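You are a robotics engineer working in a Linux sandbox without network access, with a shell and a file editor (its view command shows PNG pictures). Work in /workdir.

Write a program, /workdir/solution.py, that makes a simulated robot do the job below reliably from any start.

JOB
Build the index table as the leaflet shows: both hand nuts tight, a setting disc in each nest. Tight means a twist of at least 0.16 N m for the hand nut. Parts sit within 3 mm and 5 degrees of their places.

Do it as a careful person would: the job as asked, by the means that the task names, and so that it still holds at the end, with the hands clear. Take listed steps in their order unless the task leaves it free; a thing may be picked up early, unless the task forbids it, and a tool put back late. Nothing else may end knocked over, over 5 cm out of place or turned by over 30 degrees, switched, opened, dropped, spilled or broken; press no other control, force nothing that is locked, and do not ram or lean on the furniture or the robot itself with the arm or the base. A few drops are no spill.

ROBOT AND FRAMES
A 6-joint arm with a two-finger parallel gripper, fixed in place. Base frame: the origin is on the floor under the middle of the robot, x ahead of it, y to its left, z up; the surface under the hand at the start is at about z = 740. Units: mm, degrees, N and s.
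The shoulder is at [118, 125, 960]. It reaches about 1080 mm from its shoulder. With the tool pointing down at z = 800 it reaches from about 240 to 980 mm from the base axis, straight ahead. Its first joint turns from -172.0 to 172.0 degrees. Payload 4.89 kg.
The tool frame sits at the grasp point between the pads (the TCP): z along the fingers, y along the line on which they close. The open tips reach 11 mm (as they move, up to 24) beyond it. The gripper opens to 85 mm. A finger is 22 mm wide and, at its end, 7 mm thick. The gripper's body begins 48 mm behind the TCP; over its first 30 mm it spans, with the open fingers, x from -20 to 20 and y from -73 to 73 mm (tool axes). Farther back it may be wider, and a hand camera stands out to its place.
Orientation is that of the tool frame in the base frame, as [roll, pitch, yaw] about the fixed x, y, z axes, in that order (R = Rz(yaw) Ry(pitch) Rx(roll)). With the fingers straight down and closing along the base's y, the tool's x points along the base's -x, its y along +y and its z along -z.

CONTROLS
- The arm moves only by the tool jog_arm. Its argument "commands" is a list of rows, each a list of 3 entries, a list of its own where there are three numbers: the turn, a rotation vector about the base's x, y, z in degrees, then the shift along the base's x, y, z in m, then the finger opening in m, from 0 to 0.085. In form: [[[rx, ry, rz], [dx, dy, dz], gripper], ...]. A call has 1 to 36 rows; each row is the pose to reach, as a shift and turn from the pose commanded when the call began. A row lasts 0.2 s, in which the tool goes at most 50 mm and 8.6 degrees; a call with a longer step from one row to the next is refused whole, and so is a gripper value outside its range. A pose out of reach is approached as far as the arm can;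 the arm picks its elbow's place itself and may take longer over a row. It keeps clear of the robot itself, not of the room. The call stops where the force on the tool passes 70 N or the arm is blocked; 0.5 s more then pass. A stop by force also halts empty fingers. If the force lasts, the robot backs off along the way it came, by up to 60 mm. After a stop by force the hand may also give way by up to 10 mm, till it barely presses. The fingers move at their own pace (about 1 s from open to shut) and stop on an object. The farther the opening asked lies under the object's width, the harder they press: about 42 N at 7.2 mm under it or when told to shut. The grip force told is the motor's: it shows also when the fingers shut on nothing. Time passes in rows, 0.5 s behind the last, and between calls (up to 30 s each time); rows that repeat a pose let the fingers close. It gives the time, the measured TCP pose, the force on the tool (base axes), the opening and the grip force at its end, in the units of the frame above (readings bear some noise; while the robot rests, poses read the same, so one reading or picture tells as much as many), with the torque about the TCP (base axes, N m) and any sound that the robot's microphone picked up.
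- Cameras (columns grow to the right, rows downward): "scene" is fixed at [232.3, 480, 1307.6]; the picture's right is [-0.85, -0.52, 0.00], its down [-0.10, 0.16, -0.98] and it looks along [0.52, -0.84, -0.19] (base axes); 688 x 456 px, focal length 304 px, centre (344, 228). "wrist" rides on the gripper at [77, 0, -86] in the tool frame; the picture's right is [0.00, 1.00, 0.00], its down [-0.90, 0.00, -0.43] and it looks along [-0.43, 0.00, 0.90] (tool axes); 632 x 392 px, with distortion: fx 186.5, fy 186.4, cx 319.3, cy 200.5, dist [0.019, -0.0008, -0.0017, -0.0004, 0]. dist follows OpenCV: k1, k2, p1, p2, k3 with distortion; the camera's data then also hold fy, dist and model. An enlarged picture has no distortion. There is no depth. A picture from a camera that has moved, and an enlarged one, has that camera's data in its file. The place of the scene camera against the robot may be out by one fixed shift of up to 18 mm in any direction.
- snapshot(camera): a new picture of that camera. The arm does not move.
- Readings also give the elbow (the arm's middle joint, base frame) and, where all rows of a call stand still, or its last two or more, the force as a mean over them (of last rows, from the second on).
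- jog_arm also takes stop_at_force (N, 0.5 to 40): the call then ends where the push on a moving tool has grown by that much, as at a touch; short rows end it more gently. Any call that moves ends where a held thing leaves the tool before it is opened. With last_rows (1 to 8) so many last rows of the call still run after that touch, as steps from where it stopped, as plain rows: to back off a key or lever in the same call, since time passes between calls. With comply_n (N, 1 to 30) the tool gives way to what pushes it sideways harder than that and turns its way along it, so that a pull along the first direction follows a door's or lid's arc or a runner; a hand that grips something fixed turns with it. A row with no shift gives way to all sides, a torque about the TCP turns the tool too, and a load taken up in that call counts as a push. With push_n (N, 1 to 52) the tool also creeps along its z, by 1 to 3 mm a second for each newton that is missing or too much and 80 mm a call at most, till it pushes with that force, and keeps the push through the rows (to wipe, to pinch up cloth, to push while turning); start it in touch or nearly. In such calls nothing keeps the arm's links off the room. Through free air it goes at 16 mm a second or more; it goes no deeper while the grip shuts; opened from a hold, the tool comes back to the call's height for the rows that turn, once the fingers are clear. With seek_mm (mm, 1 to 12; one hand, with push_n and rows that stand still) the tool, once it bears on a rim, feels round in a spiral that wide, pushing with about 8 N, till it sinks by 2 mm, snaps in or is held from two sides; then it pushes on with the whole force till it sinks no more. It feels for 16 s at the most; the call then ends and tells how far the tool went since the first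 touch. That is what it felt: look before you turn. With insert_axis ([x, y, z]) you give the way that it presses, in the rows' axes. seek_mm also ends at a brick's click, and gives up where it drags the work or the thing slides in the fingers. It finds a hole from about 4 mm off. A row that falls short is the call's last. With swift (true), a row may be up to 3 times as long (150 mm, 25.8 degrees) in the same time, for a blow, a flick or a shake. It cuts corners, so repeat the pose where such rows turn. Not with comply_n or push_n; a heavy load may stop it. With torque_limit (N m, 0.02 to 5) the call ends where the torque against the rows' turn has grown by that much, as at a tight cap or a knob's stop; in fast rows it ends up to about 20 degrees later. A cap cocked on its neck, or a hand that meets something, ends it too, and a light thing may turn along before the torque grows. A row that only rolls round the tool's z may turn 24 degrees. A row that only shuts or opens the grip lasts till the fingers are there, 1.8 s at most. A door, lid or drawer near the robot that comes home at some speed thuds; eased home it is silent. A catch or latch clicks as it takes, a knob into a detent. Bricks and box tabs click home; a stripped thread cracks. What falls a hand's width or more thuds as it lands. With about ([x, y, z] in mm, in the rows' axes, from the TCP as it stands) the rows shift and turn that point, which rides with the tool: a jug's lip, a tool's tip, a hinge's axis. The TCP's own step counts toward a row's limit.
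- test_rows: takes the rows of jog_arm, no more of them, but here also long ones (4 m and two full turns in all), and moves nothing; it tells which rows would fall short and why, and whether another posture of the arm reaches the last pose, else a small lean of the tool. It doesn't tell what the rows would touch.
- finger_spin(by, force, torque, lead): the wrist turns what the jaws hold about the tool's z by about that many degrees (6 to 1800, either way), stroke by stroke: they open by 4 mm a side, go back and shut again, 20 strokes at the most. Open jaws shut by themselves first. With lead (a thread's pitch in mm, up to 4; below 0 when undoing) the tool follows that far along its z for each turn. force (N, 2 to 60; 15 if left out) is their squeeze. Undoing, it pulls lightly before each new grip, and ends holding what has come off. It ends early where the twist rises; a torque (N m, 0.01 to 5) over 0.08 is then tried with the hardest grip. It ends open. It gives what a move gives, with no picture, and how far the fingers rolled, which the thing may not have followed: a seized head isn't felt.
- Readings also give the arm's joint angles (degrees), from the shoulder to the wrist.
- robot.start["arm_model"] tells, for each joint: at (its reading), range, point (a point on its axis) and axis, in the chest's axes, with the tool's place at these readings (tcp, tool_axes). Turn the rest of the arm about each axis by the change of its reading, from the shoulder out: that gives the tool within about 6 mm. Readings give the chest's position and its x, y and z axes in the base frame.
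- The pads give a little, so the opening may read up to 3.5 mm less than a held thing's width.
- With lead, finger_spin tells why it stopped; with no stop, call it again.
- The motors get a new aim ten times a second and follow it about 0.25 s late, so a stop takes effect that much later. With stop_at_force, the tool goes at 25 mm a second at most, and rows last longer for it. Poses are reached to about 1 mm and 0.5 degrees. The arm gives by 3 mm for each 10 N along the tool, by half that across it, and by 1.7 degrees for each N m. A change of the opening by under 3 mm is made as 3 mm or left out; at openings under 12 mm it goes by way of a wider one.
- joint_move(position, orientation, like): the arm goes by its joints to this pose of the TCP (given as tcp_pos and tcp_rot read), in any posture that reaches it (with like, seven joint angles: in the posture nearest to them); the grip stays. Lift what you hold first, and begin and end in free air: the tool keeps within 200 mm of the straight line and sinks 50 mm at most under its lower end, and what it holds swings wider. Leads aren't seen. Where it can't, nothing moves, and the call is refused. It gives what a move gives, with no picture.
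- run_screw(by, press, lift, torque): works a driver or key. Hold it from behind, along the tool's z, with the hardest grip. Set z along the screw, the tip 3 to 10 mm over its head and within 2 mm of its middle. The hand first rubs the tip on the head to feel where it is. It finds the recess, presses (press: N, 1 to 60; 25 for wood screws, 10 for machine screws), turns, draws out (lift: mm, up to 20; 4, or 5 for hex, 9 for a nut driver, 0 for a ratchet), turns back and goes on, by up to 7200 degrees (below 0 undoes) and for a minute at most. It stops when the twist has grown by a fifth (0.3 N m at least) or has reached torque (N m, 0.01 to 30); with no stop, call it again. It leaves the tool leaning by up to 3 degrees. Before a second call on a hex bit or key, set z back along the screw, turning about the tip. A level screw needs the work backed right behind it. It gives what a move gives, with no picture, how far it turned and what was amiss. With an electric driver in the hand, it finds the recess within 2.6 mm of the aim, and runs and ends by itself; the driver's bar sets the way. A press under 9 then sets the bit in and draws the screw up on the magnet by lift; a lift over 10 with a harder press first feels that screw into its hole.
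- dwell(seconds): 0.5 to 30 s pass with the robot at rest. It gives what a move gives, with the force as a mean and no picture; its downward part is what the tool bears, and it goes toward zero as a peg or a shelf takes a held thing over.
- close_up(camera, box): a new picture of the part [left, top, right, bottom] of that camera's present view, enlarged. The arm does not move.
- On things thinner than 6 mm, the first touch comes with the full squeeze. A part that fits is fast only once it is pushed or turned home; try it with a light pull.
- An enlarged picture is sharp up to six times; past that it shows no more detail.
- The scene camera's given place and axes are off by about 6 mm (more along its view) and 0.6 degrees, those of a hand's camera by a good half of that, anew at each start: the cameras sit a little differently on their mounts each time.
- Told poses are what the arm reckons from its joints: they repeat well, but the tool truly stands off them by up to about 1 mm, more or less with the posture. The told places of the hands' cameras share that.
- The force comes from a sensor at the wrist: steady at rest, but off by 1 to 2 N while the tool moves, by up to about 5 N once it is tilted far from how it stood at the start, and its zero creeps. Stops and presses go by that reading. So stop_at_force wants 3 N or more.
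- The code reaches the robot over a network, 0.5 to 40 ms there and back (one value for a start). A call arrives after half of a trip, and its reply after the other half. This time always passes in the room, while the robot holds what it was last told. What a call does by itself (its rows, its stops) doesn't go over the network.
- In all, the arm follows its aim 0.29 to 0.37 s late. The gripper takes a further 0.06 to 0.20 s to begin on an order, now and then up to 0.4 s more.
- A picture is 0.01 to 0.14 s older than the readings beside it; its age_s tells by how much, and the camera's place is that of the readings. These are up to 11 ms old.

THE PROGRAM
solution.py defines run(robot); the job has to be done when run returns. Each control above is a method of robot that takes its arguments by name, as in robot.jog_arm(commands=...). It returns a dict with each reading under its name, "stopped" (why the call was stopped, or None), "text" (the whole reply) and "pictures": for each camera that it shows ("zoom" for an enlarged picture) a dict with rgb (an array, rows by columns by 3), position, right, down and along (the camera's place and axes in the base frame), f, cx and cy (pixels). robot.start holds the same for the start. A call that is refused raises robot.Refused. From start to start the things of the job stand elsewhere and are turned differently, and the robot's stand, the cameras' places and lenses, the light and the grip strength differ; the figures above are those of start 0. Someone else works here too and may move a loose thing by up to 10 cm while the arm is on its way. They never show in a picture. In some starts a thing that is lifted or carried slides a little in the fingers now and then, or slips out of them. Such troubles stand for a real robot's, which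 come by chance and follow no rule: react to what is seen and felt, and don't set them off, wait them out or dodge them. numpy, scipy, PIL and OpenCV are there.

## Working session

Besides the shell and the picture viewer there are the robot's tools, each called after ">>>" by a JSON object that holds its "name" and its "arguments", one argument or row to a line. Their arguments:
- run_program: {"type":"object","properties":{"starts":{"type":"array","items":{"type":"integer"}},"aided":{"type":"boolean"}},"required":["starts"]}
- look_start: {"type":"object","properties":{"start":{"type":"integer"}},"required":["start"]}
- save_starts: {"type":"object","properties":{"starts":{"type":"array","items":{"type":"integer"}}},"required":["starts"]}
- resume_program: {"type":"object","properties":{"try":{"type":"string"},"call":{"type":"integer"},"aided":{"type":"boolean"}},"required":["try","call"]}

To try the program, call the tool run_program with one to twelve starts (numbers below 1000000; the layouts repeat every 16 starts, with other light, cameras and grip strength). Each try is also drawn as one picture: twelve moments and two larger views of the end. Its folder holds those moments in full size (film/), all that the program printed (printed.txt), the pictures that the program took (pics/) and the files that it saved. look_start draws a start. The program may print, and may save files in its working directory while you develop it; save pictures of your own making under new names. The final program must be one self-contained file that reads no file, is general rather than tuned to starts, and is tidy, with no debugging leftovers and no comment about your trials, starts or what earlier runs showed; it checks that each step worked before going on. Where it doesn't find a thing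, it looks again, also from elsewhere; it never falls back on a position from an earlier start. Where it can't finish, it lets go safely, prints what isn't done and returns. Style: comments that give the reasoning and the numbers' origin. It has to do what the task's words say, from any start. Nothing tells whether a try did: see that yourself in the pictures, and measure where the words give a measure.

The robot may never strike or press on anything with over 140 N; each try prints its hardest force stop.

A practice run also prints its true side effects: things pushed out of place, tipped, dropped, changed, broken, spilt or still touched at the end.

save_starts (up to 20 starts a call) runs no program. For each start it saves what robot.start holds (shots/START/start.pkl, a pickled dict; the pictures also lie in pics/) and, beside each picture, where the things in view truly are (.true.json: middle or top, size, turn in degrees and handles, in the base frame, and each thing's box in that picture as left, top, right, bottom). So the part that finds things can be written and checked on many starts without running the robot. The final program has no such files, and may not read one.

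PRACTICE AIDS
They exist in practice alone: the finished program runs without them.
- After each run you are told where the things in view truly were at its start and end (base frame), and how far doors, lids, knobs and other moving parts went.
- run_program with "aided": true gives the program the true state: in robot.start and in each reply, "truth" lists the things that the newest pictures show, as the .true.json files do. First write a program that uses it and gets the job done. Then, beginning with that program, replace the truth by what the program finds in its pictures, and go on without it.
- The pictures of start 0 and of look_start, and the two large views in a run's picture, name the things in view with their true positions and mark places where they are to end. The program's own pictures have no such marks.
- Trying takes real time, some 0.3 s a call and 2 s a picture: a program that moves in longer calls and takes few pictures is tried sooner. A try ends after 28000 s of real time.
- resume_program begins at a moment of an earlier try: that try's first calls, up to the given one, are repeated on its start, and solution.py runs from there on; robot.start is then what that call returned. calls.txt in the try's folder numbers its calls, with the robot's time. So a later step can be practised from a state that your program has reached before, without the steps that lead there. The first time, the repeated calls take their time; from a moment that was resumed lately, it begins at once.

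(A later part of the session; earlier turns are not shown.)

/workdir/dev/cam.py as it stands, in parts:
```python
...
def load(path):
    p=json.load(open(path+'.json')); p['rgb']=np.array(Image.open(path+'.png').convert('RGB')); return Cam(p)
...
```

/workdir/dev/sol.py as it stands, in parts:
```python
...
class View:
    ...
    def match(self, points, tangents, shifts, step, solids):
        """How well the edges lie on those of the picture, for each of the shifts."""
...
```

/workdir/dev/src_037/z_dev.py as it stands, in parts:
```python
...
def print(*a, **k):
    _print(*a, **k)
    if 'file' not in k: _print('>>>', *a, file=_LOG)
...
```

>>> {"name": "run_program", "arguments": {
  "starts": [40,1031,1006,1026,1010,1001,1003,1007,1014,1019,1023,1038]
}}

```text
start 40: the program ran to its end; ended at 689 s after 420 calls; force stops 0; side effects: none; picture: runs/044_start40/film.png
truly, at the start (base frame, mm): bed plate middle [508.0, -504.0, 788.0], turned -127.0 degrees; short bush middle [396.0, -347.0, 745.0], turned -156.0 degrees; tall bush middle [624.0, -576.0, 748.0], turned -5.0 degrees; driver wheel middle [174.0, -552.0, 759.0], turned 62.0 degrees; star wheel middle [334.0, -761.0, 755.0], turned 34.0 degrees; toothed pulley middle [441.0, -298.0, 750.0], turned 63.0 degrees; dial plate middle [650.0, -202.0, 753.0], turned -40.0 degrees; disc nest middle [719.0, -357.0, 748.0], turned 103.0 degrees; setting disc middle [73.0, -640.0, 746.0], turned -55.0 degrees; disc nest middle [816.0, -269.0, 748.0], turned -35.0 degrees; setting disc middle [144.0, -802.0, 746.0], turned -136.0 degrees; disc nest middle [873.0, -165.0, 748.0], turned 47.0 degrees; setting disc middle [224.0, -844.0, 746.0], turned -105.0 degrees; disc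 nest middle [913.0, -319.0, 748.0], turned 12.0 degrees; setting disc middle [106.0, -726.0, 746.0], turned 60.0 degrees; hand nut middle [531.0, -774.0, 750.0], turned 3.0 degrees
truly, at the end (base frame, mm): bed plate middle [507.0, -503.0, 788.0], turned -127.0 degrees; driver wheel middle [470.0, -552.0, 786.0], turned -129.0 degrees; toothed pulley middle [477.0, -543.0, 808.0], turned 142.0 degrees; dial plate middle [541.0, -460.0, 810.0], turned -38.0 degrees; disc nest middle [547.0, -511.0, 813.0], turned 88.0 degrees; setting disc middle [591.0, -453.0, 823.0], turned 5.0 degrees; disc nest middle [592.0, -453.0, 813.0], turned -5.0 degrees; setting disc middle [489.0, -466.0, 823.0], turned -61.0 degrees; disc nest middle [489.0, -466.0, 813.0], turned 62.0 degrees; setting disc middle [547.0, -510.0, 823.0], turned -90.0 degrees; disc nest middle [534.0, -408.0, 813.0], turned -19.0 degrees; setting disc middle [534.0, -408.0, 823.0], turned 105.0 degrees; hand nut middle [541.0, -459.0, 834.0], turned -31.0 degrees; hand nut middle [477.0, -543.0, 829.0], turned -30.0 degrees; leaflet middle [777.0, -641.0, 873.0], turned -138.0 degrees
All steps are done.

start 1031: the program ran to its end; ended at 777 s after 459 calls; force stops 0; side effects: none; picture: runs/044_start1031/film.png
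truly, at the start (base frame, mm): bed plate middle [437.0, -552.0, 788.0], turned -159.0 degrees; short bush middle [322.0, -400.0, 745.0], turned 156.0 degrees; tall bush middle [408.0, -353.0, 748.0], turned 51.0 degrees; driver wheel middle [140.0, -650.0, 759.0], turned -128.0 degrees; star wheel middle [249.0, -766.0, 755.0], turned -43.0 degrees; toothed pulley middle [291.0, -451.0, 750.0], turned -124.0 degrees; dial plate middle [557.0, -243.0, 753.0], turned 48.0 degrees; disc nest middle [861.0, -410.0, 748.0], turned 97.0 degrees; setting disc middle [106.0, -870.0, 746.0], turned 40.0 degrees; disc nest middle [637.0, -426.0, 748.0], turned -115.0 degrees; setting disc middle [-8.0, -773.0, 746.0], turned 26.0 degrees; disc nest middle [756.0, -345.0, 748.0], turned -28.0 degrees; setting disc middle [435.0, -917.0, 746.0], turned 149.0 degrees; disc nest middle [862.0, -248.0, 748.0], turned -79.0 degrees; setting disc middle [172.0, -913.0, 746.0], turned -66.0 degrees; hand nut middle [179.0, -518.0, 750.0], turned 89.0 degrees
truly, at the end (base frame, mm): bed plate middle [437.0, -552.0, 788.0], turned -159.0 degrees; driver wheel middle [379.0, -574.0, 786.0], turned -160.0 degrees; toothed pulley middle [390.0, -570.0, 808.0], turned -71.0 degrees; dial plate middle [488.0, -533.0, 810.0], turned 20.0 degrees; disc nest middle [510.0, -486.0, 813.0], turned 68.0 degrees; setting disc middle [509.0, -486.0, 823.0], turned 55.0 degrees; disc nest middle [466.0, -580.0, 813.0], turned -150.0 degrees; setting disc middle [441.0, -511.0, 823.0], turned 86.0 degrees; disc nest middle [535.0, -554.0, 813.0], turned -28.0 degrees; setting disc middle [466.0, -580.0, 823.0], turned 150.0 degrees; disc nest middle [441.0, -511.0, 813.0], turned -79.0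 degrees; setting disc middle [535.0, -554.0, 823.0], turned 13.0 degrees; hand nut middle [488.0, -533.0, 834.0], turned 107.0 degrees; hand nut middle [390.0, -570.0, 829.0], turned 90.0 degrees; leaflet middle [686.0, -746.0, 873.0], turned -124.0 degrees
All steps are done.

start 1006: the program ran to its end; ended at 802 s after 467 calls; force stops 0; side effects: none; picture: runs/044_start1006/film.png
truly, at the start (base frame, mm): bed plate middle [451.0, -437.0, 788.0], turned -133.0 degrees; short bush middle [386.0, -225.0, 745.0], turned 161.0 degrees; tall bush middle [693.0, -401.0, 748.0], turned -14.0 degrees; driver wheel middle [243.0, -679.0, 759.0], turned 144.0 degrees; star wheel middle [335.0, -903.0, 755.0], turned 143.0 degrees; toothed pulley middle [200.0, -450.0, 750.0], turned -62.0 degrees; dial plate middle [600.0, -220.0, 753.0], turned -136.0 degrees; disc nest middle [884.0, -161.0, 748.0], turned 132.0 degrees; setting disc middle [143.0, -837.0, 746.0], turned -133.0 degrees; disc nest middle [749.0, -331.0, 748.0], turned -136.0 degrees; setting disc middle [72.0, -747.0, 746.0], turned 166.0 degrees; disc nest middle [824.0, -235.0, 748.0], turned -135.0 degrees; setting disc middle [455.0, -642.0, 746.0], turned 37.0 degrees; disc nest middle [705.0, -86.0, 748.0], turned -56.0 degrees; setting disc middle [464.0, -833.0, 746.0], turned -13.0 degrees; hand nut middle [241.0, -392.0, 750.0], turned 19.0 degrees
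truly, at the end (base frame, mm): bed plate middle [451.0, -436.0, 788.0], turned -133.0 degrees; driver wheel middle [409.0, -481.0, 786.0], turned -132.0 degrees; toothed pulley middle [417.0, -473.0, 808.0], turned 46.0 degrees; dial plate middle [488.0, -396.0, 810.0], turned -133.0 degrees; disc nest middle [436.0, -398.0, 813.0], turned 147.0 degrees; setting disc middle [436.0, -397.0, 823.0], turned -58.0 degrees; disc nest middle [490.0, -448.0, 813.0], turned -151.0 degrees; setting disc middle [486.0, -345.0, 823.0], turned -149.0 degrees; disc nest middle [540.0, -394.0, 813.0], turned -134.0 degrees; setting disc middle [490.0, -447.0, 823.0], turned 36.0 degrees; disc nest middle [486.0, -344.0, 813.0], turned -86.0 degrees; setting disc middle [539.0, -395.0, 823.0], turned 47.0 degrees; hand nut middle [488.0, -396.0, 834.0], turned 71.0 degrees; hand nut middle [417.0, -473.0, 829.0], turned -124.0 degrees; leaflet middle [726.0, -614.0, 873.0], turned -141.0 degrees
All steps are done.

start 1026: the program ran to its end; ended at 755 s after 453 calls; force stops 0; side effects: none; picture: runs/044_start1026/film.png
truly, at the start (base frame, mm): bed plate middle [475.0, -460.0, 788.0], turned -135.0 degrees; short bush middle [283.0, -351.0, 745.0], turned 46.0 degrees; tall bush middle [388.0, -221.0, 748.0], turned -139.0 degrees; driver wheel middle [207.0, -564.0, 759.0], turned -131.0 degrees; star wheel middle [296.0, -749.0, 755.0], turned -142.0 degrees; toothed pulley middle [344.0, -417.0, 750.0], turned 105.0 degrees; dial plate middle [583.0, -194.0, 753.0], turned -135.0 degrees; disc nest middle [824.0, -365.0, 748.0], turned -20.0 degrees; setting disc middle [89.0, -643.0, 746.0], turned 150.0 degrees; disc nest middle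 [388.0, -321.0, 748.0], turned -12.0 degrees; setting disc middle [153.0, -724.0, 746.0], turned -15.0 degrees; disc nest middle [814.0, -183.0, 748.0], turned 67.0 degrees; setting disc middle [187.0, -812.0, 746.0], turned -46.0 degrees; disc nest middle [665.0, -77.0, 748.0], turned 160.0 degrees; setting disc middle [366.0, -900.0, 746.0], turned 96.0 degrees; hand nut middle [58.0, -567.0, 750.0], turned 118.0 degrees
truly, at the end (base frame, mm): bed plate middle [474.0, -460.0, 788.0], turned -135.0 degrees; driver wheel middle [431.0, -503.0, 786.0], turned -136.0 degrees; toothed pulley middle [439.0, -495.0, 808.0], turned 132.0 degrees; dial plate middle [514.0, -422.0, 810.0], turned -135.0 degrees; disc nest middle [565.0, -423.0, 813.0], turned 10.0 degrees; setting disc middle [565.0, -423.0, 823.0], turned -135.0 degrees; disc nest middle [513.0, -474.0, 813.0], turned -12.0 degrees; setting disc middle [513.0, -473.0, 823.0], turned 16.0 degrees; disc nest middle [462.0, -422.0, 813.0], turned 82.0 degrees; setting disc middle [461.0, -422.0, 823.0], turned 29.0 degrees; disc nest middle [514.0, -370.0, 813.0], turned 130.0 degrees; setting disc middle [514.0, -370.0, 823.0], turned 126.0 degrees; hand nut middle [514.0, -422.0, 834.0], turned 156.0 degrees; hand nut middle [439.0, -495.0, 829.0], turned -130.0 degrees; leaflet middle [652.0, -725.0, 873.0], turned -144.0 degrees
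All steps are done.

start 1010: the program ran to its end; ended at 810 s after 489 calls; force stops 0; side effects: none; picture: runs/044_start1010/film.png
truly, at the start (base frame, mm): bed plate middle [475.0, -461.0, 788.0], turned -135.0 degrees; short bush middle [283.0, -351.0, 745.0], turned 46.0 degrees; tall bush middle [388.0, -221.0, 748.0], turned -139.0 degrees; driver wheel middle [207.0, -564.0, 759.0], turned -131.0 degrees; star wheel middle [296.0, -749.0, 755.0], turned -142.0 degrees; toothed pulley middle [344.0, -417.0, 750.0], turned 105.0 degrees; dial plate middle [583.0, -195.0, 753.0], turned -135.0 degrees; disc nest middle [824.0, -365.0, 748.0], turned -20.0 degrees; setting disc middle [89.0, -643.0, 746.0], turned 150.0 degrees; disc nest middle [388.0, -321.0, 748.0], turned -12.0 degrees; setting disc middle [153.0, -724.0, 746.0], turned -15.0 degrees; disc nest middle [814.0, -183.0, 748.0], turned 67.0 degrees; setting disc middle [187.0, -812.0, 746.0], turned -46.0 degrees; disc nest middle [665.0, -77.0, 748.0], turned 160.0 degrees; setting disc middle [365.0, -900.0, 746.0], turned 96.0 degrees; hand nut middle [57.0, -567.0, 750.0], turned 118.0 degrees
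truly, at the end (base frame, mm): bed plate middle [475.0, -460.0, 788.0], turned -135.0 degrees; driver wheel middle [431.0, -504.0, 786.0], turned -135.0 degrees; toothed pulley middle [439.0, -496.0, 808.0], turned 137.0 degrees; dial plate middle [514.0, -422.0, 810.0], turned -135.0 degrees; disc nest middle [565.0, -422.0, 813.0], turned 10.0 degrees; setting disc middle [565.0, -422.0, 823.0], turned -135.0 degrees; disc nest middle [513.0, -474.0, 813.0], turned -12.0 degrees; setting disc middle [514.0, -473.0, 823.0], turned 22.0 degrees; disc nest middle [462.0, -422.0, 813.0], turned 82.0 degrees; setting disc middle [462.0, -422.0, 823.0], turned -1.0 degrees; disc nest middle [513.0, -369.0, 813.0], turned 130.0 degrees; setting disc middle [513.0, -369.0, 823.0], turned 126.0 degrees; hand nut middle [514.0, -422.0, 834.0], turned 158.0 degrees; hand nut middle [439.0, -495.0, 829.0], turned -126.0 degrees; leaflet middle [652.0, -725.0, 873.0], turned -144.0 degrees
setting disc 1: the part left the fingers
All steps are done.

start 1001: the program ran to its end; ended at 704 s after 439 calls; force stops 0; side effects: none; picture: runs/044_start1001/film.png
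truly, at the start (base frame, mm): bed plate middle [486.0, -453.0, 788.0], turned -127.0 degrees; short bush middle [574.0, -597.0, 745.0], turned -158.0 degrees; tall bush middle [485.0, -267.0, 748.0], turned 37.0 degrees; driver wheel middle [229.0, -598.0, 759.0], turned -135.0 degrees; star wheel middle [347.0, -677.0, 755.0], turned 42.0 degrees; toothed pulley middle [141.0, -541.0, 750.0], turned 24.0 degrees; dial plate middle [666.0, -232.0, 753.0], turned 136.0 degrees; disc nest middle [928.0, -237.0, 748.0], turned 59.0 degrees; setting disc middle [93.0, -758.0, 746.0], turned 132.0 degrees; disc nest middle [757.0, -318.0, 748.0], turned -135.0 degrees; setting disc middle [96.0, -642.0, 746.0], turned 91.0 degrees; disc nest middle [843.0, -458.0, 748.0], turned 16.0 degrees; setting disc middle [384.0, -790.0, 746.0], turned 141.0 degrees; disc nest middle [809.0, -94.0, 748.0], turned -143.0 degrees; setting disc middle [259.0, -776.0, 746.0], turned -178.0 degrees; hand nut middle [350.0, -344.0, 750.0], turned 148.0 degrees
truly, at the end (base frame, mm): bed plate middle [486.0, -453.0, 788.0], turned -127.0 degrees; driver wheel middle [449.0, -502.0, 786.0], turned -127.0 degrees; toothed pulley middle [456.0, -493.0, 808.0], turned 141.0 degrees; dial plate middle [519.0, -409.0, 810.0], turned 143.0 degrees; disc nest middle [468.0, -416.0, 813.0], turned 89.0 degrees; setting disc middle [468.0, -416.0, 823.0], turned -137.0 degrees; disc nest middle [526.0, -460.0, 813.0], turned -150.0 degrees; setting disc middle [511.0, -358.0, 823.0], turned 136.0 degrees; disc nest middle [570.0, -401.0, 813.0], turned 46.0 degrees; setting disc middle [527.0, -460.0, 823.0], turned 156.0 degrees; disc nest middle [511.0, -358.0, 813.0], turned -172.0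 degrees; setting disc middle [570.0, -401.0, 823.0], turned -103.0 degrees; hand nut middle [456.0, -493.0, 829.0], turned 153.0 degrees; hand nut middle [519.0, -409.0, 834.0], turned 109.0 degrees; leaflet middle [670.0, -729.0, 873.0], turned -131.0 degrees
hand nut on the star post: the hand nut isn't between the fingers
All steps are done.

start 1003: the program ran to its end; ended at 688 s after 441 calls; force stops 0; side effects: none; picture: runs/044_start1003/film.png
truly, at the start (base frame, mm): bed plate middle [543.0, -378.0, 788.0], turned 45.0 degrees; short bush middle [550.0, -195.0, 745.0], turned 157.0 degrees; tall bush middle [707.0, -433.0, 748.0], turned -132.0 degrees; driver wheel middle [269.0, -495.0, 759.0], turned 134.0 degrees; star wheel middle [441.0, -620.0, 755.0], turned -119.0 degrees; toothed pulley middle [343.0, -358.0, 750.0], turned -37.0 degrees; dial plate middle [659.0, -102.0, 753.0], turned -136.0 degrees; disc nest middle [956.0, -284.0, 748.0], turned 55.0 degrees; setting disc middle [174.0, -613.0, 746.0], turned 132.0 degrees; disc nest middle [798.0, -281.0, 748.0], turned 34.0 degrees; setting disc middle [235.0, -834.0, 746.0], turned -152.0 degrees; disc nest middle [940.0, -115.0, 748.0], turned 7.0 degrees; setting disc middle [317.0, -696.0, 746.0], turned 0.0 degrees; disc nest middle [842.0, -154.0, 748.0], turned 98.0 degrees; setting disc middle [445.0, -832.0, 746.0], turned 37.0 degrees; hand nut middle [424.0, -288.0, 750.0], turned -119.0 degrees
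truly, at the end (base frame, mm): bed plate middle [543.0, -377.0, 788.0], turned 45.0 degrees; driver wheel middle [587.0, -334.0, 786.0], turned 45.0 degrees; star wheel middle [504.0, -416.0, 788.0], turned -135.0 degrees; toothed pulley middle [579.0, -342.0, 808.0], turned -43.0 degrees; dial plate middle [504.0, -416.0, 810.0], turned -135.0 degrees; disc nest middle [504.0, -468.0, 813.0], turned 26.0 degrees; setting disc middle [453.0, -416.0, 823.0], turned -153.0 degrees; disc nest middle [504.0, -364.0, 813.0], turned 18.0 degrees; setting disc middle [556.0, -416.0, 823.0], turned -77.0 degrees; disc nest middle [557.0, -416.0, 813.0], turned 7.0 degrees; setting disc middle [504.0, -364.0, 823.0], turned 30.0 degrees; disc nest middle [453.0, -416.0, 813.0], turned 113.0 degrees; setting disc middle [504.0, -468.0, 823.0], turned 52.0 degrees; hand nut middle [579.0, -342.0, 829.0], turned -114.0 degrees; hand nut middle [504.0, -416.0, 834.0], turned -74.0 degrees; leaflet middle [818.0, -532.0, 873.0], turned -141.0 degrees
All steps are done.

start 1007: the program ran to its end; ended at 738 s after 451 calls; force stops 0; side effects: none; picture: runs/044_start1007/film.png
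truly, at the start (base frame, mm): bed plate middle [427.0, -520.0, 788.0], turned 44.0 degrees; short bush middle [409.0, -317.0, 745.0], turned -47.0 degrees; tall bush middle [436.0, -713.0, 748.0], turned -10.0 degrees; driver wheel middle [217.0, -676.0, 759.0], turned 134.0 degrees; star wheel middle [146.0, -864.0, 755.0], turned 72.0 degrees; toothed pulley middle [579.0, -583.0, 750.0], turned -150.0 degrees; dial plate middle [566.0, -299.0, 753.0], turned -48.0 degrees; disc nest middle [648.0, -442.0, 748.0], turned -117.0 degrees; setting disc middle [37.0, -676.0, 746.0], turned 169.0 degrees; disc nest middle [661.0, -158.0, 748.0], turned 159.0 degrees; setting disc middle [-49.0, -840.0, 746.0], turned -157.0 degrees; disc nest middle [751.0, -285.0, 748.0], turned 132.0 degrees; setting disc middle [323.0, -769.0, 746.0], turned 14.0 degrees; disc nest middle [810.0, -588.0, 748.0], turned 39.0 degrees; setting disc middle [400.0, -968.0, 746.0], turned -90.0 degrees; hand nut middle [266.0, -499.0, 750.0], turned 37.0 degrees
truly, at the end (base frame, mm): bed plate middle [427.0, -520.0, 788.0], turned 44.0 degrees; driver wheel middle [471.0, -477.0, 786.0], turned 45.0 degrees; toothed pulley middle [463.0, -485.0, 808.0], turned -135.0 degrees; dial plate middle [388.0, -558.0, 810.0], turned -45.0 degrees; disc nest middle [388.0, -507.0, 813.0], turned -146.0 degrees; setting disc middle [335.0, -558.0, 823.0], turned -131.0 degrees; disc nest middle [439.0, -558.0, 813.0], turned 173.0 degrees; setting disc middle [439.0, -558.0, 823.0], turned -98.0 degrees; disc nest middle [387.0, -610.0, 813.0], turned 87.0 degrees; setting disc middle [388.0, -506.0, 823.0], turned 29.0 degrees; disc nest middle [335.0, -558.0, 813.0], turned -51.0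 degrees; setting disc middle [387.0, -610.0, 823.0], turned -76.0 degrees; hand nut middle [463.0, -485.0, 829.0], turned 142.0 degrees; hand nut middle [387.0, -558.0, 834.0], turned 95.0 degrees; leaflet middle [620.0, -805.0, 873.0], turned -126.0 degrees
All steps are done.

start 1014: the program ran to its end; ended at 747 s after 441 calls; force stops 0; side effects: none; picture: runs/044_start1014/film.png
truly, at the start (base frame, mm): bed plate middle [502.0, -498.0, 788.0], turned -137.0 degrees; short bush middle [695.0, -490.0, 745.0], turned 46.0 degrees; tall bush middle [478.0, -301.0, 748.0], turned -100.0 degrees; driver wheel middle [226.0, -604.0, 759.0], turned -136.0 degrees; star wheel middle [355.0, -729.0, 755.0], turned -127.0 degrees; toothed pulley middle [273.0, -478.0, 750.0], turned -65.0 degrees; dial plate middle [651.0, -175.0, 753.0], turned 40.0 degrees; disc nest middle [699.0, -362.0, 748.0], turned 23.0 degrees; setting disc middle [182.0, -867.0, 746.0], turned -17.0 degrees; disc nest middle [843.0, -399.0, 748.0], turned 37.0 degrees; setting disc middle [427.0, -883.0, 746.0], turned 179.0 degrees; disc nest middle [758.0, -77.0, 748.0], turned 127.0 degrees; setting disc middle [157.0, -731.0, 746.0], turned 172.0 degrees; disc nest middle [822.0, -306.0, 748.0], turned 39.0 degrees; setting disc middle [581.0, -592.0, 746.0], turned -40.0 degrees; hand nut middle [117.0, -665.0, 750.0], turned -136.0 degrees
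truly, at the end (base frame, mm): bed plate middle [502.0, -497.0, 788.0], turned -137.0 degrees; driver wheel middle [457.0, -539.0, 786.0], turned -138.0 degrees; toothed pulley middle [465.0, -532.0, 808.0], turned 43.0 degrees; dial plate middle [543.0, -460.0, 810.0], turned 42.0 degrees; disc nest middle [540.0, -512.0, 813.0], turned 7.0 degrees; setting disc middle [491.0, -457.0, 823.0], turned 58.0 degrees; disc nest middle [595.0, -463.0, 813.0], turned 67.0 degrees; setting disc middle [594.0, -462.0, 823.0], turned -151.0 degrees; disc nest middle [491.0, -457.0, 813.0], turned 127.0 degrees; setting disc middle [545.0, -408.0, 823.0], turned -158.0 degrees; disc nest middle [545.0, -408.0, 813.0], turned 9.0 degrees; setting disc middle [540.0, -512.0, 823.0], turned -26.0 degrees; hand nut middle [542.0, -460.0, 834.0], turned -112.0 degrees; hand nut middle [466.0, -532.0, 829.0], turned 8.0 degrees; leaflet middle [743.0, -683.0, 873.0], turned -136.0 degrees
star wheel: the star wheel isn't where it was
All steps are done.

start 1019: the program ran to its end; ended at 757 s after 452 calls; force stops 0; side effects: none; picture: runs/044_start1019/film.png
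truly, at the start (base frame, mm): bed plate middle [543.0, -378.0, 788.0], turned 45.0 degrees; short bush middle [550.0, -195.0, 745.0], turned 157.0 degrees; tall bush middle [707.0, -433.0, 748.0], turned -132.0 degrees; driver wheel middle [269.0, -495.0, 759.0], turned 134.0 degrees; star wheel middle [441.0, -621.0, 755.0], turned -119.0 degrees; toothed pulley middle [342.0, -358.0, 750.0], turned -37.0 degrees; dial plate middle [659.0, -102.0, 753.0], turned -136.0 degrees; disc nest middle [956.0, -284.0, 748.0], turned 55.0 degrees; setting disc middle [174.0, -614.0, 746.0], turned 132.0 degrees; disc nest middle [798.0, -281.0, 748.0], turned 34.0 degrees; setting disc middle [235.0, -834.0, 746.0], turned -152.0 degrees; disc nest middle [940.0, -115.0, 748.0], turned 7.0 degrees; setting disc middle [317.0, -696.0, 746.0], turned 0.0 degrees; disc nest middle [842.0, -154.0, 748.0], turned 98.0 degrees; setting disc middle [445.0, -832.0, 746.0], turned 37.0 degrees; hand nut middle [424.0, -288.0, 750.0], turned -119.0 degrees
truly, at the end (base frame, mm): bed plate middle [543.0, -378.0, 788.0], turned 45.0 degrees; driver wheel middle [587.0, -335.0, 786.0], turned 45.0 degrees; toothed pulley middle [579.0, -343.0, 808.0], turned -43.0 degrees; dial plate middle [504.0, -416.0, 810.0], turned -135.0 degrees; disc nest middle [505.0, -468.0, 813.0], turned 25.0 degrees; setting disc middle [453.0, -416.0, 823.0], turned 177.0 degrees; disc nest middle [505.0, -364.0, 813.0], turned 19.0 degrees; setting disc middle [557.0, -415.0, 823.0], turned -77.0 degrees; disc nest middle [556.0, -416.0, 813.0], turned 7.0 degrees; setting disc middle [505.0, -364.0, 823.0], turned 30.0 degrees; disc nest middle [453.0, -416.0, 813.0], turned 113.0 degrees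; setting disc middle [505.0, -467.0, 823.0], turned 52.0 degrees; hand nut middle [579.0, -342.0, 829.0], turned -112.0 degrees; hand nut middle [504.0, -416.0, 834.0], turned -65.0 degrees; leaflet middle [818.0, -532.0, 873.0], turned -141.0 degrees
tall bush: the tall bush isn't where it was
All steps are done.

start 1023: the program ran to its end; ended at 903 s after 528 calls; force stops 0; side effects: none; picture: runs/044_start1023/film.png
truly, at the start (base frame, mm): bed plate middle [427.0, -520.0, 788.0], turned 44.0 degrees; short bush middle [409.0, -317.0, 745.0], turned -47.0 degrees; tall bush middle [436.0, -713.0, 748.0], turned -10.0 degrees; driver wheel middle [217.0, -676.0, 759.0], turned 134.0 degrees; star wheel middle [146.0, -864.0, 755.0], turned 72.0 degrees; toothed pulley middle [579.0, -583.0, 750.0], turned -150.0 degrees; dial plate middle [566.0, -299.0, 753.0], turned -48.0 degrees; disc nest middle [648.0, -442.0, 748.0], turned -117.0 degrees; setting disc middle [37.0, -676.0, 746.0], turned 169.0 degrees; disc nest middle [661.0, -158.0, 748.0], turned 159.0 degrees; setting disc middle [-49.0, -840.0, 746.0], turned -157.0 degrees; disc nest middle [751.0, -285.0, 748.0], turned 132.0 degrees; setting disc middle [323.0, -769.0, 746.0], turned 14.0 degrees; disc nest middle [810.0, -588.0, 748.0], turned 39.0 degrees; setting disc middle [400.0, -968.0, 746.0], turned -90.0 degrees; hand nut middle [266.0, -499.0, 750.0], turned 37.0 degrees
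truly, at the end (base frame, mm): bed plate middle [427.0, -520.0, 788.0], turned 44.0 degrees; driver wheel middle [471.0, -477.0, 786.0], turned 45.0 degrees; toothed pulley middle [463.0, -484.0, 808.0], turned -134.0 degrees; dial plate middle [387.0, -558.0, 810.0], turned -45.0 degrees; disc nest middle [388.0, -506.0, 813.0], turned -146.0 degrees; setting disc middle [335.0, -558.0, 823.0], turned -132.0 degrees; disc nest middle [439.0, -558.0, 813.0], turned 177.0 degrees; setting disc middle [439.0, -559.0, 823.0], turned -68.0 degrees; disc nest middle [387.0, -610.0, 813.0], turned 102.0 degrees; setting disc middle [387.0, -506.0, 823.0], turned 29.0 degrees; disc nest middle [336.0, -558.0, 813.0], turned -50.0 degrees; setting disc middle [386.0, -610.0, 823.0], turned -79.0 degrees; hand nut middle [463.0, -485.0, 829.0], turned -81.0 degrees; hand nut middle [388.0, -558.0, 834.0], turned 99.0 degrees; leaflet middle [619.0, -803.0, 873.0], turned -125.0 degrees
star wheel: the part left the fingers
hand nut on the driver post: the part left the fingers
All steps are done.

start 1038: the program ran to its end; ended at 791 s after 492 calls; force stops 0; side effects: none; picture: runs/044_start1038/film.png
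truly, at the start (base frame, mm): bed plate middle [451.0, -437.0, 788.0], turned -133.0 degrees; short bush middle [386.0, -225.0, 745.0], turned 161.0 degrees; tall bush middle [693.0, -401.0, 748.0], turned -14.0 degrees; driver wheel middle [243.0, -679.0, 759.0], turned 144.0 degrees; star wheel middle [335.0, -903.0, 755.0], turned 143.0 degrees; toothed pulley middle [200.0, -450.0, 750.0], turned -62.0 degrees; dial plate middle [600.0, -220.0, 753.0], turned -136.0 degrees; disc nest middle [884.0, -161.0, 748.0], turned 132.0 degrees; setting disc middle [143.0, -837.0, 746.0], turned -133.0 degrees; disc nest middle [749.0, -331.0, 748.0], turned -136.0 degrees; setting disc middle [72.0, -747.0, 746.0], turned 166.0 degrees; disc nest middle [824.0, -235.0, 748.0], turned -135.0 degrees; setting disc middle [455.0, -642.0, 746.0], turned 37.0 degrees; disc nest middle [705.0, -86.0, 748.0], turned -56.0 degrees; setting disc middle [464.0, -833.0, 746.0], turned -13.0 degrees; hand nut middle [241.0, -392.0, 750.0], turned 19.0 degrees
truly, at the end (base frame, mm): bed plate middle [451.0, -437.0, 788.0], turned -133.0 degrees; driver wheel middle [409.0, -482.0, 786.0], turned -133.0 degrees; star wheel middle [488.0, -397.0, 788.0], turned 137.0 degrees; toothed pulley middle [417.0, -474.0, 808.0], turned 45.0 degrees; dial plate middle [488.0, -396.0, 810.0], turned -132.0 degrees; disc nest middle [436.0, -399.0, 813.0], turned 147.0 degrees; setting disc middle [436.0, -399.0, 823.0], turned -58.0 degrees; disc nest middle [490.0, -448.0, 813.0], turned -166.0 degrees; setting disc middle [486.0, -345.0, 823.0], turned -149.0 degrees; disc nest middle [540.0, -394.0, 813.0], turned -135.0 degrees; setting disc middle [490.0, -448.0, 823.0], turned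 36.0 degrees; disc nest middle [486.0, -345.0, 813.0], turned -85.0 degrees; setting disc middle [540.0, -395.0, 823.0], turned 47.0 degrees; hand nut middle [488.0, -396.0, 834.0], turned 71.0 degrees; hand nut middle [417.0, -473.0, 829.0], turned -125.0 degrees; leaflet middle [726.0, -614.0, 873.0], turned -141.0 degrees
disc nest 1: the part left the fingers
disc nest 3: the part left the fingers
All steps are done.
```

```bash
cd /workdir && python3 - <<'E'
import json,glob
for s in (15,1007,1023):
    for f in glob.glob(f'shots/{s}/pics/*.true.json'):
        for t in json.load(open(f))['things']:
            if t['name']=='leaflet': print(s,f[-15:],t)
E
python3 - <<'E'
import re,glob,numpy as np
for f in sorted(glob.glob('/workdir/runs/04[34]_*/dev.txt')+glob.glob('/workdir/runs/037_*/dev.txt')):
    out=[]
    for l in open(f):
        m=re.match(r'#(\d+) t=(\S+) (\S+) n=\d+ p=\[(.*?)\].* e=\[(.*?)\] r=\[(.*?)\] F=(\[.*?\]) T=(\[.*?\])',l)
        if m and m[3].startswith(('travel','pick','reach_for','inspect','rise')):
            F=np.array(eval(m[7]));e=np.array(m[5].split(),float)
            if np.hypot(*F[:2])>3.2 or 'row' in l[-90:]: out.append('#%s %s F=%s'%(m[1],m[3],m[7]))
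    if out: print(f.split('/')[-2],out[:6])
E
grep -n "travel<pick\|travel<carry" runs/044_start1007/dev.txt | cut -c1-150 | head -40
```

```text
037_start41 ['#347 travel<carry F=[-0.5, 0.7, -0.6]']
037_start44 ['#32 travel<carry F=[-0.3, 0.2, -0.9]', '#429 travel<carry F=[0.1, -0.6, -0.4]']
037_start45 ['#372 travel<carry F=[0.0, 0.1, -0.5]']
037_start51 ['#376 travel<carry F=[-0.7, -0.8, -0.4]']
043_start1000 ['#191 travel<carry F=[0.4, 0.0, 0.5]', '#307 travel<carry F=[0.2, 0.5, -0.2]']
043_start1031 ['#94 travel<carry F=[-0.2, -0.9, 0.2]', '#451 travel<carry F=[-0.8, -1.1, 0.2]']
043_start1034 ['#90 travel<carry F=[-0.4, 0.5, 0.3]', '#355 travel<carry F=[-0.5, 1.7, 0.3]', '#413 travel<carry F=[-0.3, 1.5, 0.1]', '#478 travel<carry F=[0.0, 1.5, 0.4]']
044_start1010 ['#372 travel<carry F=[0.7, 0.2, -1.2]']
044_start1023 ['#83 travel<carry F=[-0.4, -0.3, -0.2]', '#149 travel<carry F=[-1.0, -0.4, -1.1]']
044_start1038 ['#303 travel<carry F=[0.7, 0.1, 0.0]', '#352 travel<carry F=[0.4, 0.7, -0.1]']
33:#30 t=70.9 travel<pick n=27 p=[ 446.5 -676.2  811.4] y=108.9 l=0.0 e=[-0.4 -0.2  0. ] r=[0.2 0.1 0.1] F=[-1.0, 0.0, 0.3] T=[0.01, -0.14, 0.0] w=85.
34:#31 t=72.6 travel<pick n=5 p=[ 435.8 -713.9  811.1] y=97.5 l=0.0 e=[ 0.1 -0.4 -0.3] r=[-0.  0.  0.] F=[-0.4, 0.1, -0.1] T=[-0.01, -0.06, 0.0] w=85.
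42:#37 t=80.8 travel<carry n=14 p=[ 387.5 -558.4  883.2] y=111.8 l=0.0 e=[ 0.1 -0.2  0.5] r=[ 0.1 -0.2 -0.3] F=[-0.2, -1.0, 0.3] T=[0.15, -0.06, -0.01
56:#46 t=94.0 travel<pick n=13 p=[ 408.9 -316.9  805.3] y=120.0 l=0.0 e=[-0.7 -0.1 -0.1] r=[ 0.  -0.1 -0.1] F=[-0.6, -0.8, 0.7] T=[0.12, -0.11, -0.01]
64:#52 t=102.3 travel<carry n=14 p=[ 462.9 -484.7  873.4] y=119.1 l=-0.1 e=[ 0.2  0.3 -0.3] r=[-0.3 -0.1  0.4] F=[-0.5, 0.1, 0.4] T=[-0.01, -0.06, -0.
78:#61 t=116.0 travel<pick n=14 p=[ 224.2 -684.1  834.3] y=133.9 l=0.0 e=[-0.5  0.2 -0.1] r=[ 0.2 -0.2  0.1] F=[0.0, 0.2, 0.9] T=[-0.01, -0.02, -0.01]
86:#67 t=127.2 travel<carry n=21 p=[ 461.8 -485.5  887.7] y=44.0 l=0.0 e=[-0.4 -0.2  0.5] r=[-0.1 -0.1  0.3] F=[-0.6, -0.5, -4.2] T=[0.08, -0.11, -0.0
100:#76 t=142.2 travel<pick n=19 p=[ 146.2 -863.5  825.4] y=72.4 l=0.0 e=[-0.4 -0.3 -1. ] r=[ 0.  -0.3  0.1] F=[-0.3, -0.2, 0.9] T=[0.03, -0.04, -0.01
108:#82 t=153.4 travel<carry n=24 p=[ 387.  -557.8  885.2] y=134.3 l=-0.3 e=[-0.1  0.1 -0.5] r=[-0.1  0.1  0. ] F=[-0.1, -0.8, -1.7] T=[0.13, -0.03, 0
122:#91 t=166.5 travel<pick n=10 p=[ 579.4 -583.1  814. ] y=97.5 l=0.0 e=[ 0.   0.2 -1.4] r=[ 0.  -0.1  0.2] F=[-0.6, -0.6, 0.9] T=[0.08, -0.09, -0.01
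131:#97 t=175.4 travel<carry n=12 p=[ 462.7 -484.3  874.8] y=52.0 l=-0.0 e=[-0.   0.2  0. ] r=[-0.1  0.1  0. ] F=[0.2, -0.5, 0.6] T=[0.08, 0.01, -0.01
165:#120 t=208.0 travel<pick n=18 p=[ 265.7 -499.3  816.8] y=14.2 l=0.0 e=[0.3 0.1 0.4] r=[-0.1 -0.   0.1] F=[0.4, -0.4, 0.5] T=[0.08, 0.05, 0.0] w=85
174:#126 t=217.4 travel<carry n=17 p=[ 462.  -484.3  878.8] y=111.8 l=0.0 e=[-0.3  0.2  0. ] r=[-0.  -0.2 -0.1] F=[-0.4, -0.8, 0.2] T=[0.12, -0.08, -0
250:#195 t=337.4 travel<pick n=15 p=[ 565.9 -299.6  820.9] y=99.2 l=0.0 e=[-0.5 -0.7 -0.5] r=[-0.1  0.1  0.1] F=[-0.1, -1.4, 0.4] T=[0.21, -0.03, -0.0
258:#201 t=347.7 travel<carry n=20 p=[ 387.6 -557.9  885.9] y=104.3 l=0.0 e=[0.4 0.  0.3] r=[-0.  0.  0.] F=[0.2, -0.2, -4.3] T=[0.05, 0.03, 0.01] w=3
272:#210 t=359.0 travel<pick n=10 p=[ 207.1 -520.4  816.6] y=76.4 l=0.0 e=[0.2 0.2 0.2] r=[-0.2 -0.1  0.2] F=[0.3, -1.0, 0.5] T=[0.16, 0.03, 0.0] w=85
281:#216 t=367.7 travel<carry n=14 p=[ 387.  -557.9  883.9] y=111.9 l=-0.1 e=[-0.3  0.1  0.2] r=[ 0.2  0.1 -0.1] F=[-0.3, -0.7, 0.5] T=[0.11, -0.05, 0
362:#290 t=489.5 travel<pick n=17 p=[ 647.8 -440.3  811.2] y=142.5 l=0.0 e=[-0.3  0.3 -0.2] r=[ 0.1 -0.1 -0.1] F=[-0.2, -0.7, 1.1] T=[0.12, -0.04, 0.0
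371:#296 t=499.7 travel<carry n=18 p=[ 387.7 -506.   850.8] y=112.4 l=0.1 e=[ 0.1  0.1 -0.2] r=[-0.1  0.1 -0.1] F=[-0.7, -1.1, 1.1] T=[0.16, -0.1, 0.0
385:#305 t=513.6 travel<pick n=34 p=[ 620.  -479.5  811.1] y=-100.2 l=11.8 e=[ 0.1  0.1 -0.3] r=[0.2 0.4 0. ] F=[-0.2, -0.6, 0.2] T=[0.1, -0.01, 0.0] 
386:#306 t=516.7 travel<pick n=12 p=[ 809.5 -588.6  811.6] y=-60.0 l=15.0 e=[-0.2 -0.7  0.2] r=[-0.2 -0.   0.2] F=[-0.5, -0.3, 0.3] T=[0.09, -0.04, 0.
395:#312 t=524.9 travel<carry n=9 p=[ 772.9 -514.6  809. ] y=-60.2 l=15.1 e=[ 0.6  0.1 -0.3] r=[ 0.3  0.1 -0.1] F=[0.0, -0.8, -0.3] T=[0.12, 0.01, 0.0
398:#315 t=534.1 travel<pick n=21 p=[ 736.5 -491.   792.6] y=150.0 l=1.4 e=[-1.1  0.4 -0.2] r=[-0.2  0.   0.3] F=[0.0, -0.9, 1.0] T=[0.14, -0.02, -0.0
399:#316 t=535.8 travel<pick n=5 p=[ 773.  -514.9  811.4] y=135.0 l=0.0 e=[-0.4  0.4  0. ] r=[0.1 0.  0.1] F=[-0.1, -0.6, 0.5] T=[0.09, -0.03, -0.02] 
408:#322 t=549.4 travel<carry n=36 p=[ 334.7 -558.1  880.2] y=45.1 l=-0.2 e=[-0.5 -0.1 -0.1] r=[ 0.4 -0.1  0.1] F=[0.0, -0.7, 0.1] T=[0.12, 0.0, 0.0] 
409:#323 t=550.6 travel<carry n=3 p=[ 334.8 -557.7  851.2] y=45.1 l=-0.2 e=[-0.4  0.3  0.4] r=[ 0.  -0.3  0.1] F=[0.2, -0.8, 0.3] T=[0.12, 0.02, -0.01
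423:#332 t=564.2 travel<pick n=29 p=[ 750.9 -284.6  810.1] y=150.0 l=0.0 e=[-0.2 -0.  -1.3] r=[-0.1  0.   0.1] F=[-0.3, -1.1, 0.3] T=[0.18, -0.06, 0.0
432:#338 t=576.4 travel<carry n=29 p=[ 387.1 -610.1  850.7] y=105.1 l=0.0 e=[-0.  -0.6  0.1] r=[ 0.2 -0.3 -0. ] F=[-0.1, -1.0, 0.3] T=[0.17, -0.01, 0.
446:#347 t=587.9 travel<pick n=19 p=[ 662.9 -158.1  811. ] y=150.0 l=0.0 e=[ 0.   0.1 -0.4] r=[ 0.2  0.1 -0.1] F=[-0.5, -1.3, 0.7] T=[0.2, -0.07, -0.0
455:#353 t=599.2 travel<carry n=27 p=[ 439.6 -558.1  849.7] y=164.9 l=-0.5 e=[ 0.   0.1 -0.5] r=[-0.2 -0.1  0.1] F=[0.0, -1.1, 0.9] T=[0.17, -0.01, 0.
469:#362 t=610.6 travel<pick n=17 p=[ 323.5 -768.6  806.4] y=97.5 l=0.0 e=[ 0.2  0.6 -1. ] r=[-0.2 -0.1  0. ] F=[0.4, -0.9, 1.2] T=[0.14, 0.05, 0.01] 
477:#368 t=620.3 travel<carry n=18 p=[ 387.8 -506.3  861.7] y=112.6 l=-0.2 e=[ 0.1 -0.  -0.6] r=[-0.1  0.2 -0. ] F=[0.2, -1.1, 0.6] T=[0.17, 0.02, 0.0
491:#377 t=631.0 travel<pick n=16 p=[  35.8 -676.6  806.7] y=75.0 l=0.0 e=[-0.6  0.3 -0.7] r=[ 0.2 -0.1 -0. ] F=[0.4, -1.1, 0.5] T=[0.18, 0.06, 0.01] 
499:#383 t=641.4 travel<carry n=21 p=[ 334.9 -557.8  861.8] y=135.0 l=0.0 e=[-0.3 -0.2 -0. ] r=[ 0.2 -0.2  0. ] F=[0.2, -1.5, 0.6] T=[0.23, 0.02, 0.02
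513:#392 t=653.6 travel<pick n=21 p=[ 370.4 -843.6  806.7] y=-15.0 l=23.1 e=[-0.   0.3 -0.7] r=[-0.1 -0.   0.1] F=[-0.3, -1.0, 0.2] T=[0.17, -0.04, 0.
514:#393 t=656.0 travel<pick n=9 p=[ 397.2 -962.9  807.1] y=-60.0 l=30.0 e=[ 0.1  0.2 -0.3] r=[-0.1  0.1  0.2] F=[-0.6, -0.8, 0.8] T=[0.18, -0.03, 0.0
522:#399 t=664.0 travel<carry n=12 p=[ 309.1 -837.1  810.3] y=-60.1 l=30.0 e=[-0.4  0.2 -0.2] r=[ 0.   0.2 -0.2] F=[-0.1, -1.2, -0.4] T=[0.2, 0.03, 0.
525:#402 t=673.6 travel<pick n=21 p=[ 312.1 -842.7  793.6] y=83.2 l=2.7 e=[-0.1 -0.4 -0.1] r=[ 0.1 -0.   0.1] F=[0.3, -1.1, 0.4] T=[0.18, 0.04, 0.01] 
526:#403 t=675.3 travel<pick n=5 p=[ 312.6 -842.8  807.4] y=97.5 l=0.0 e=[ 0.1 -0.1  0. ] r=[0.2 0.1 0.3] F=[0.0, -0.7, 0.4] T=[0.13, 0.0, -0.01] w=85
534:#409 t=684.9 travel<carry n=17 p=[ 387.  -610.1  862.6] y=112.5 l=-0.1 e=[-0.  -0.1  0.9] r=[ 0.1 -0.2 -0.1] F=[0.1, -1.2, 0.2] T=[0.19, 0.0, 0.03
```

View /workdir/runs/044_start1007/film.png

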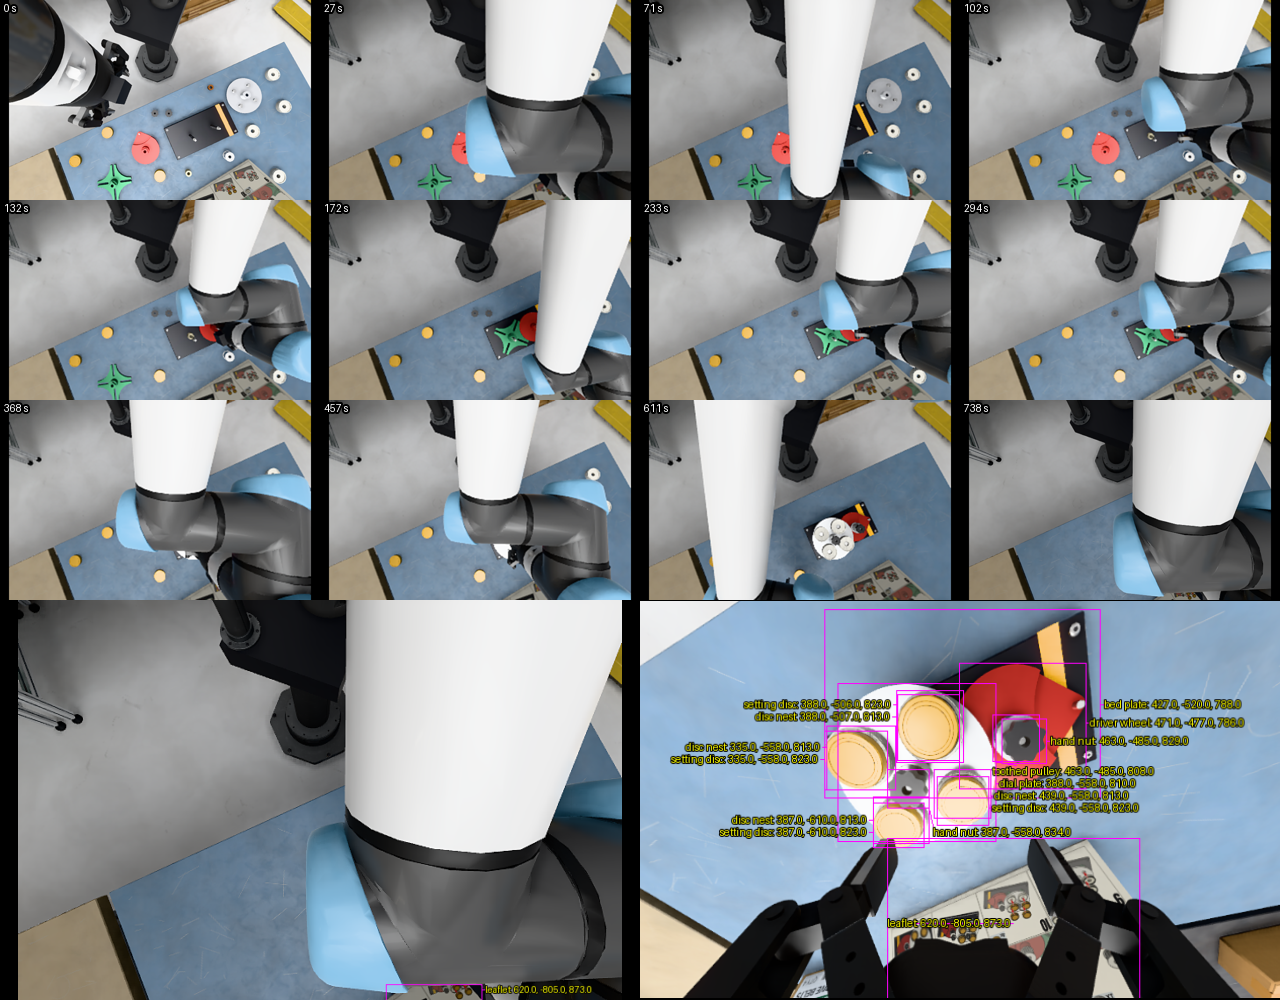

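```bash
cd /workdir; ls; wc -l src/*.py solution.py; cat mk.sh; ls runs | tail -15
```

```text
dev
mk.sh
pics
runs
shots
solution.py
src
start0
   248 src/a_shapes.py
   278 src/b_vision.py
   177 src/c_arm.py
   426 src/d_bench.py
   632 src/e_job.py
    73 src/z_dev.py
  1834 solution.py
  3668 total
#!/bin/bash
cd /workdir; cat src/[a-e]_*.py > dev/sol.py; cp dev/sol.py solution.py
[ "$1" = final ] || cat src/z_dev.py >> solution.py
python3 -c "import ast;ast.parse(open('solution.py').read())" && (python3 dev/unused.py; wc -l dev/sol.py)
043_start1031
043_start1034
043_start40
044_start1001
044_start1003
044_start1006
044_start1007
044_start1010
044_start1014
044_start1019
044_start1023
044_start1026
044_start1031
044_start1038
044_start40
```

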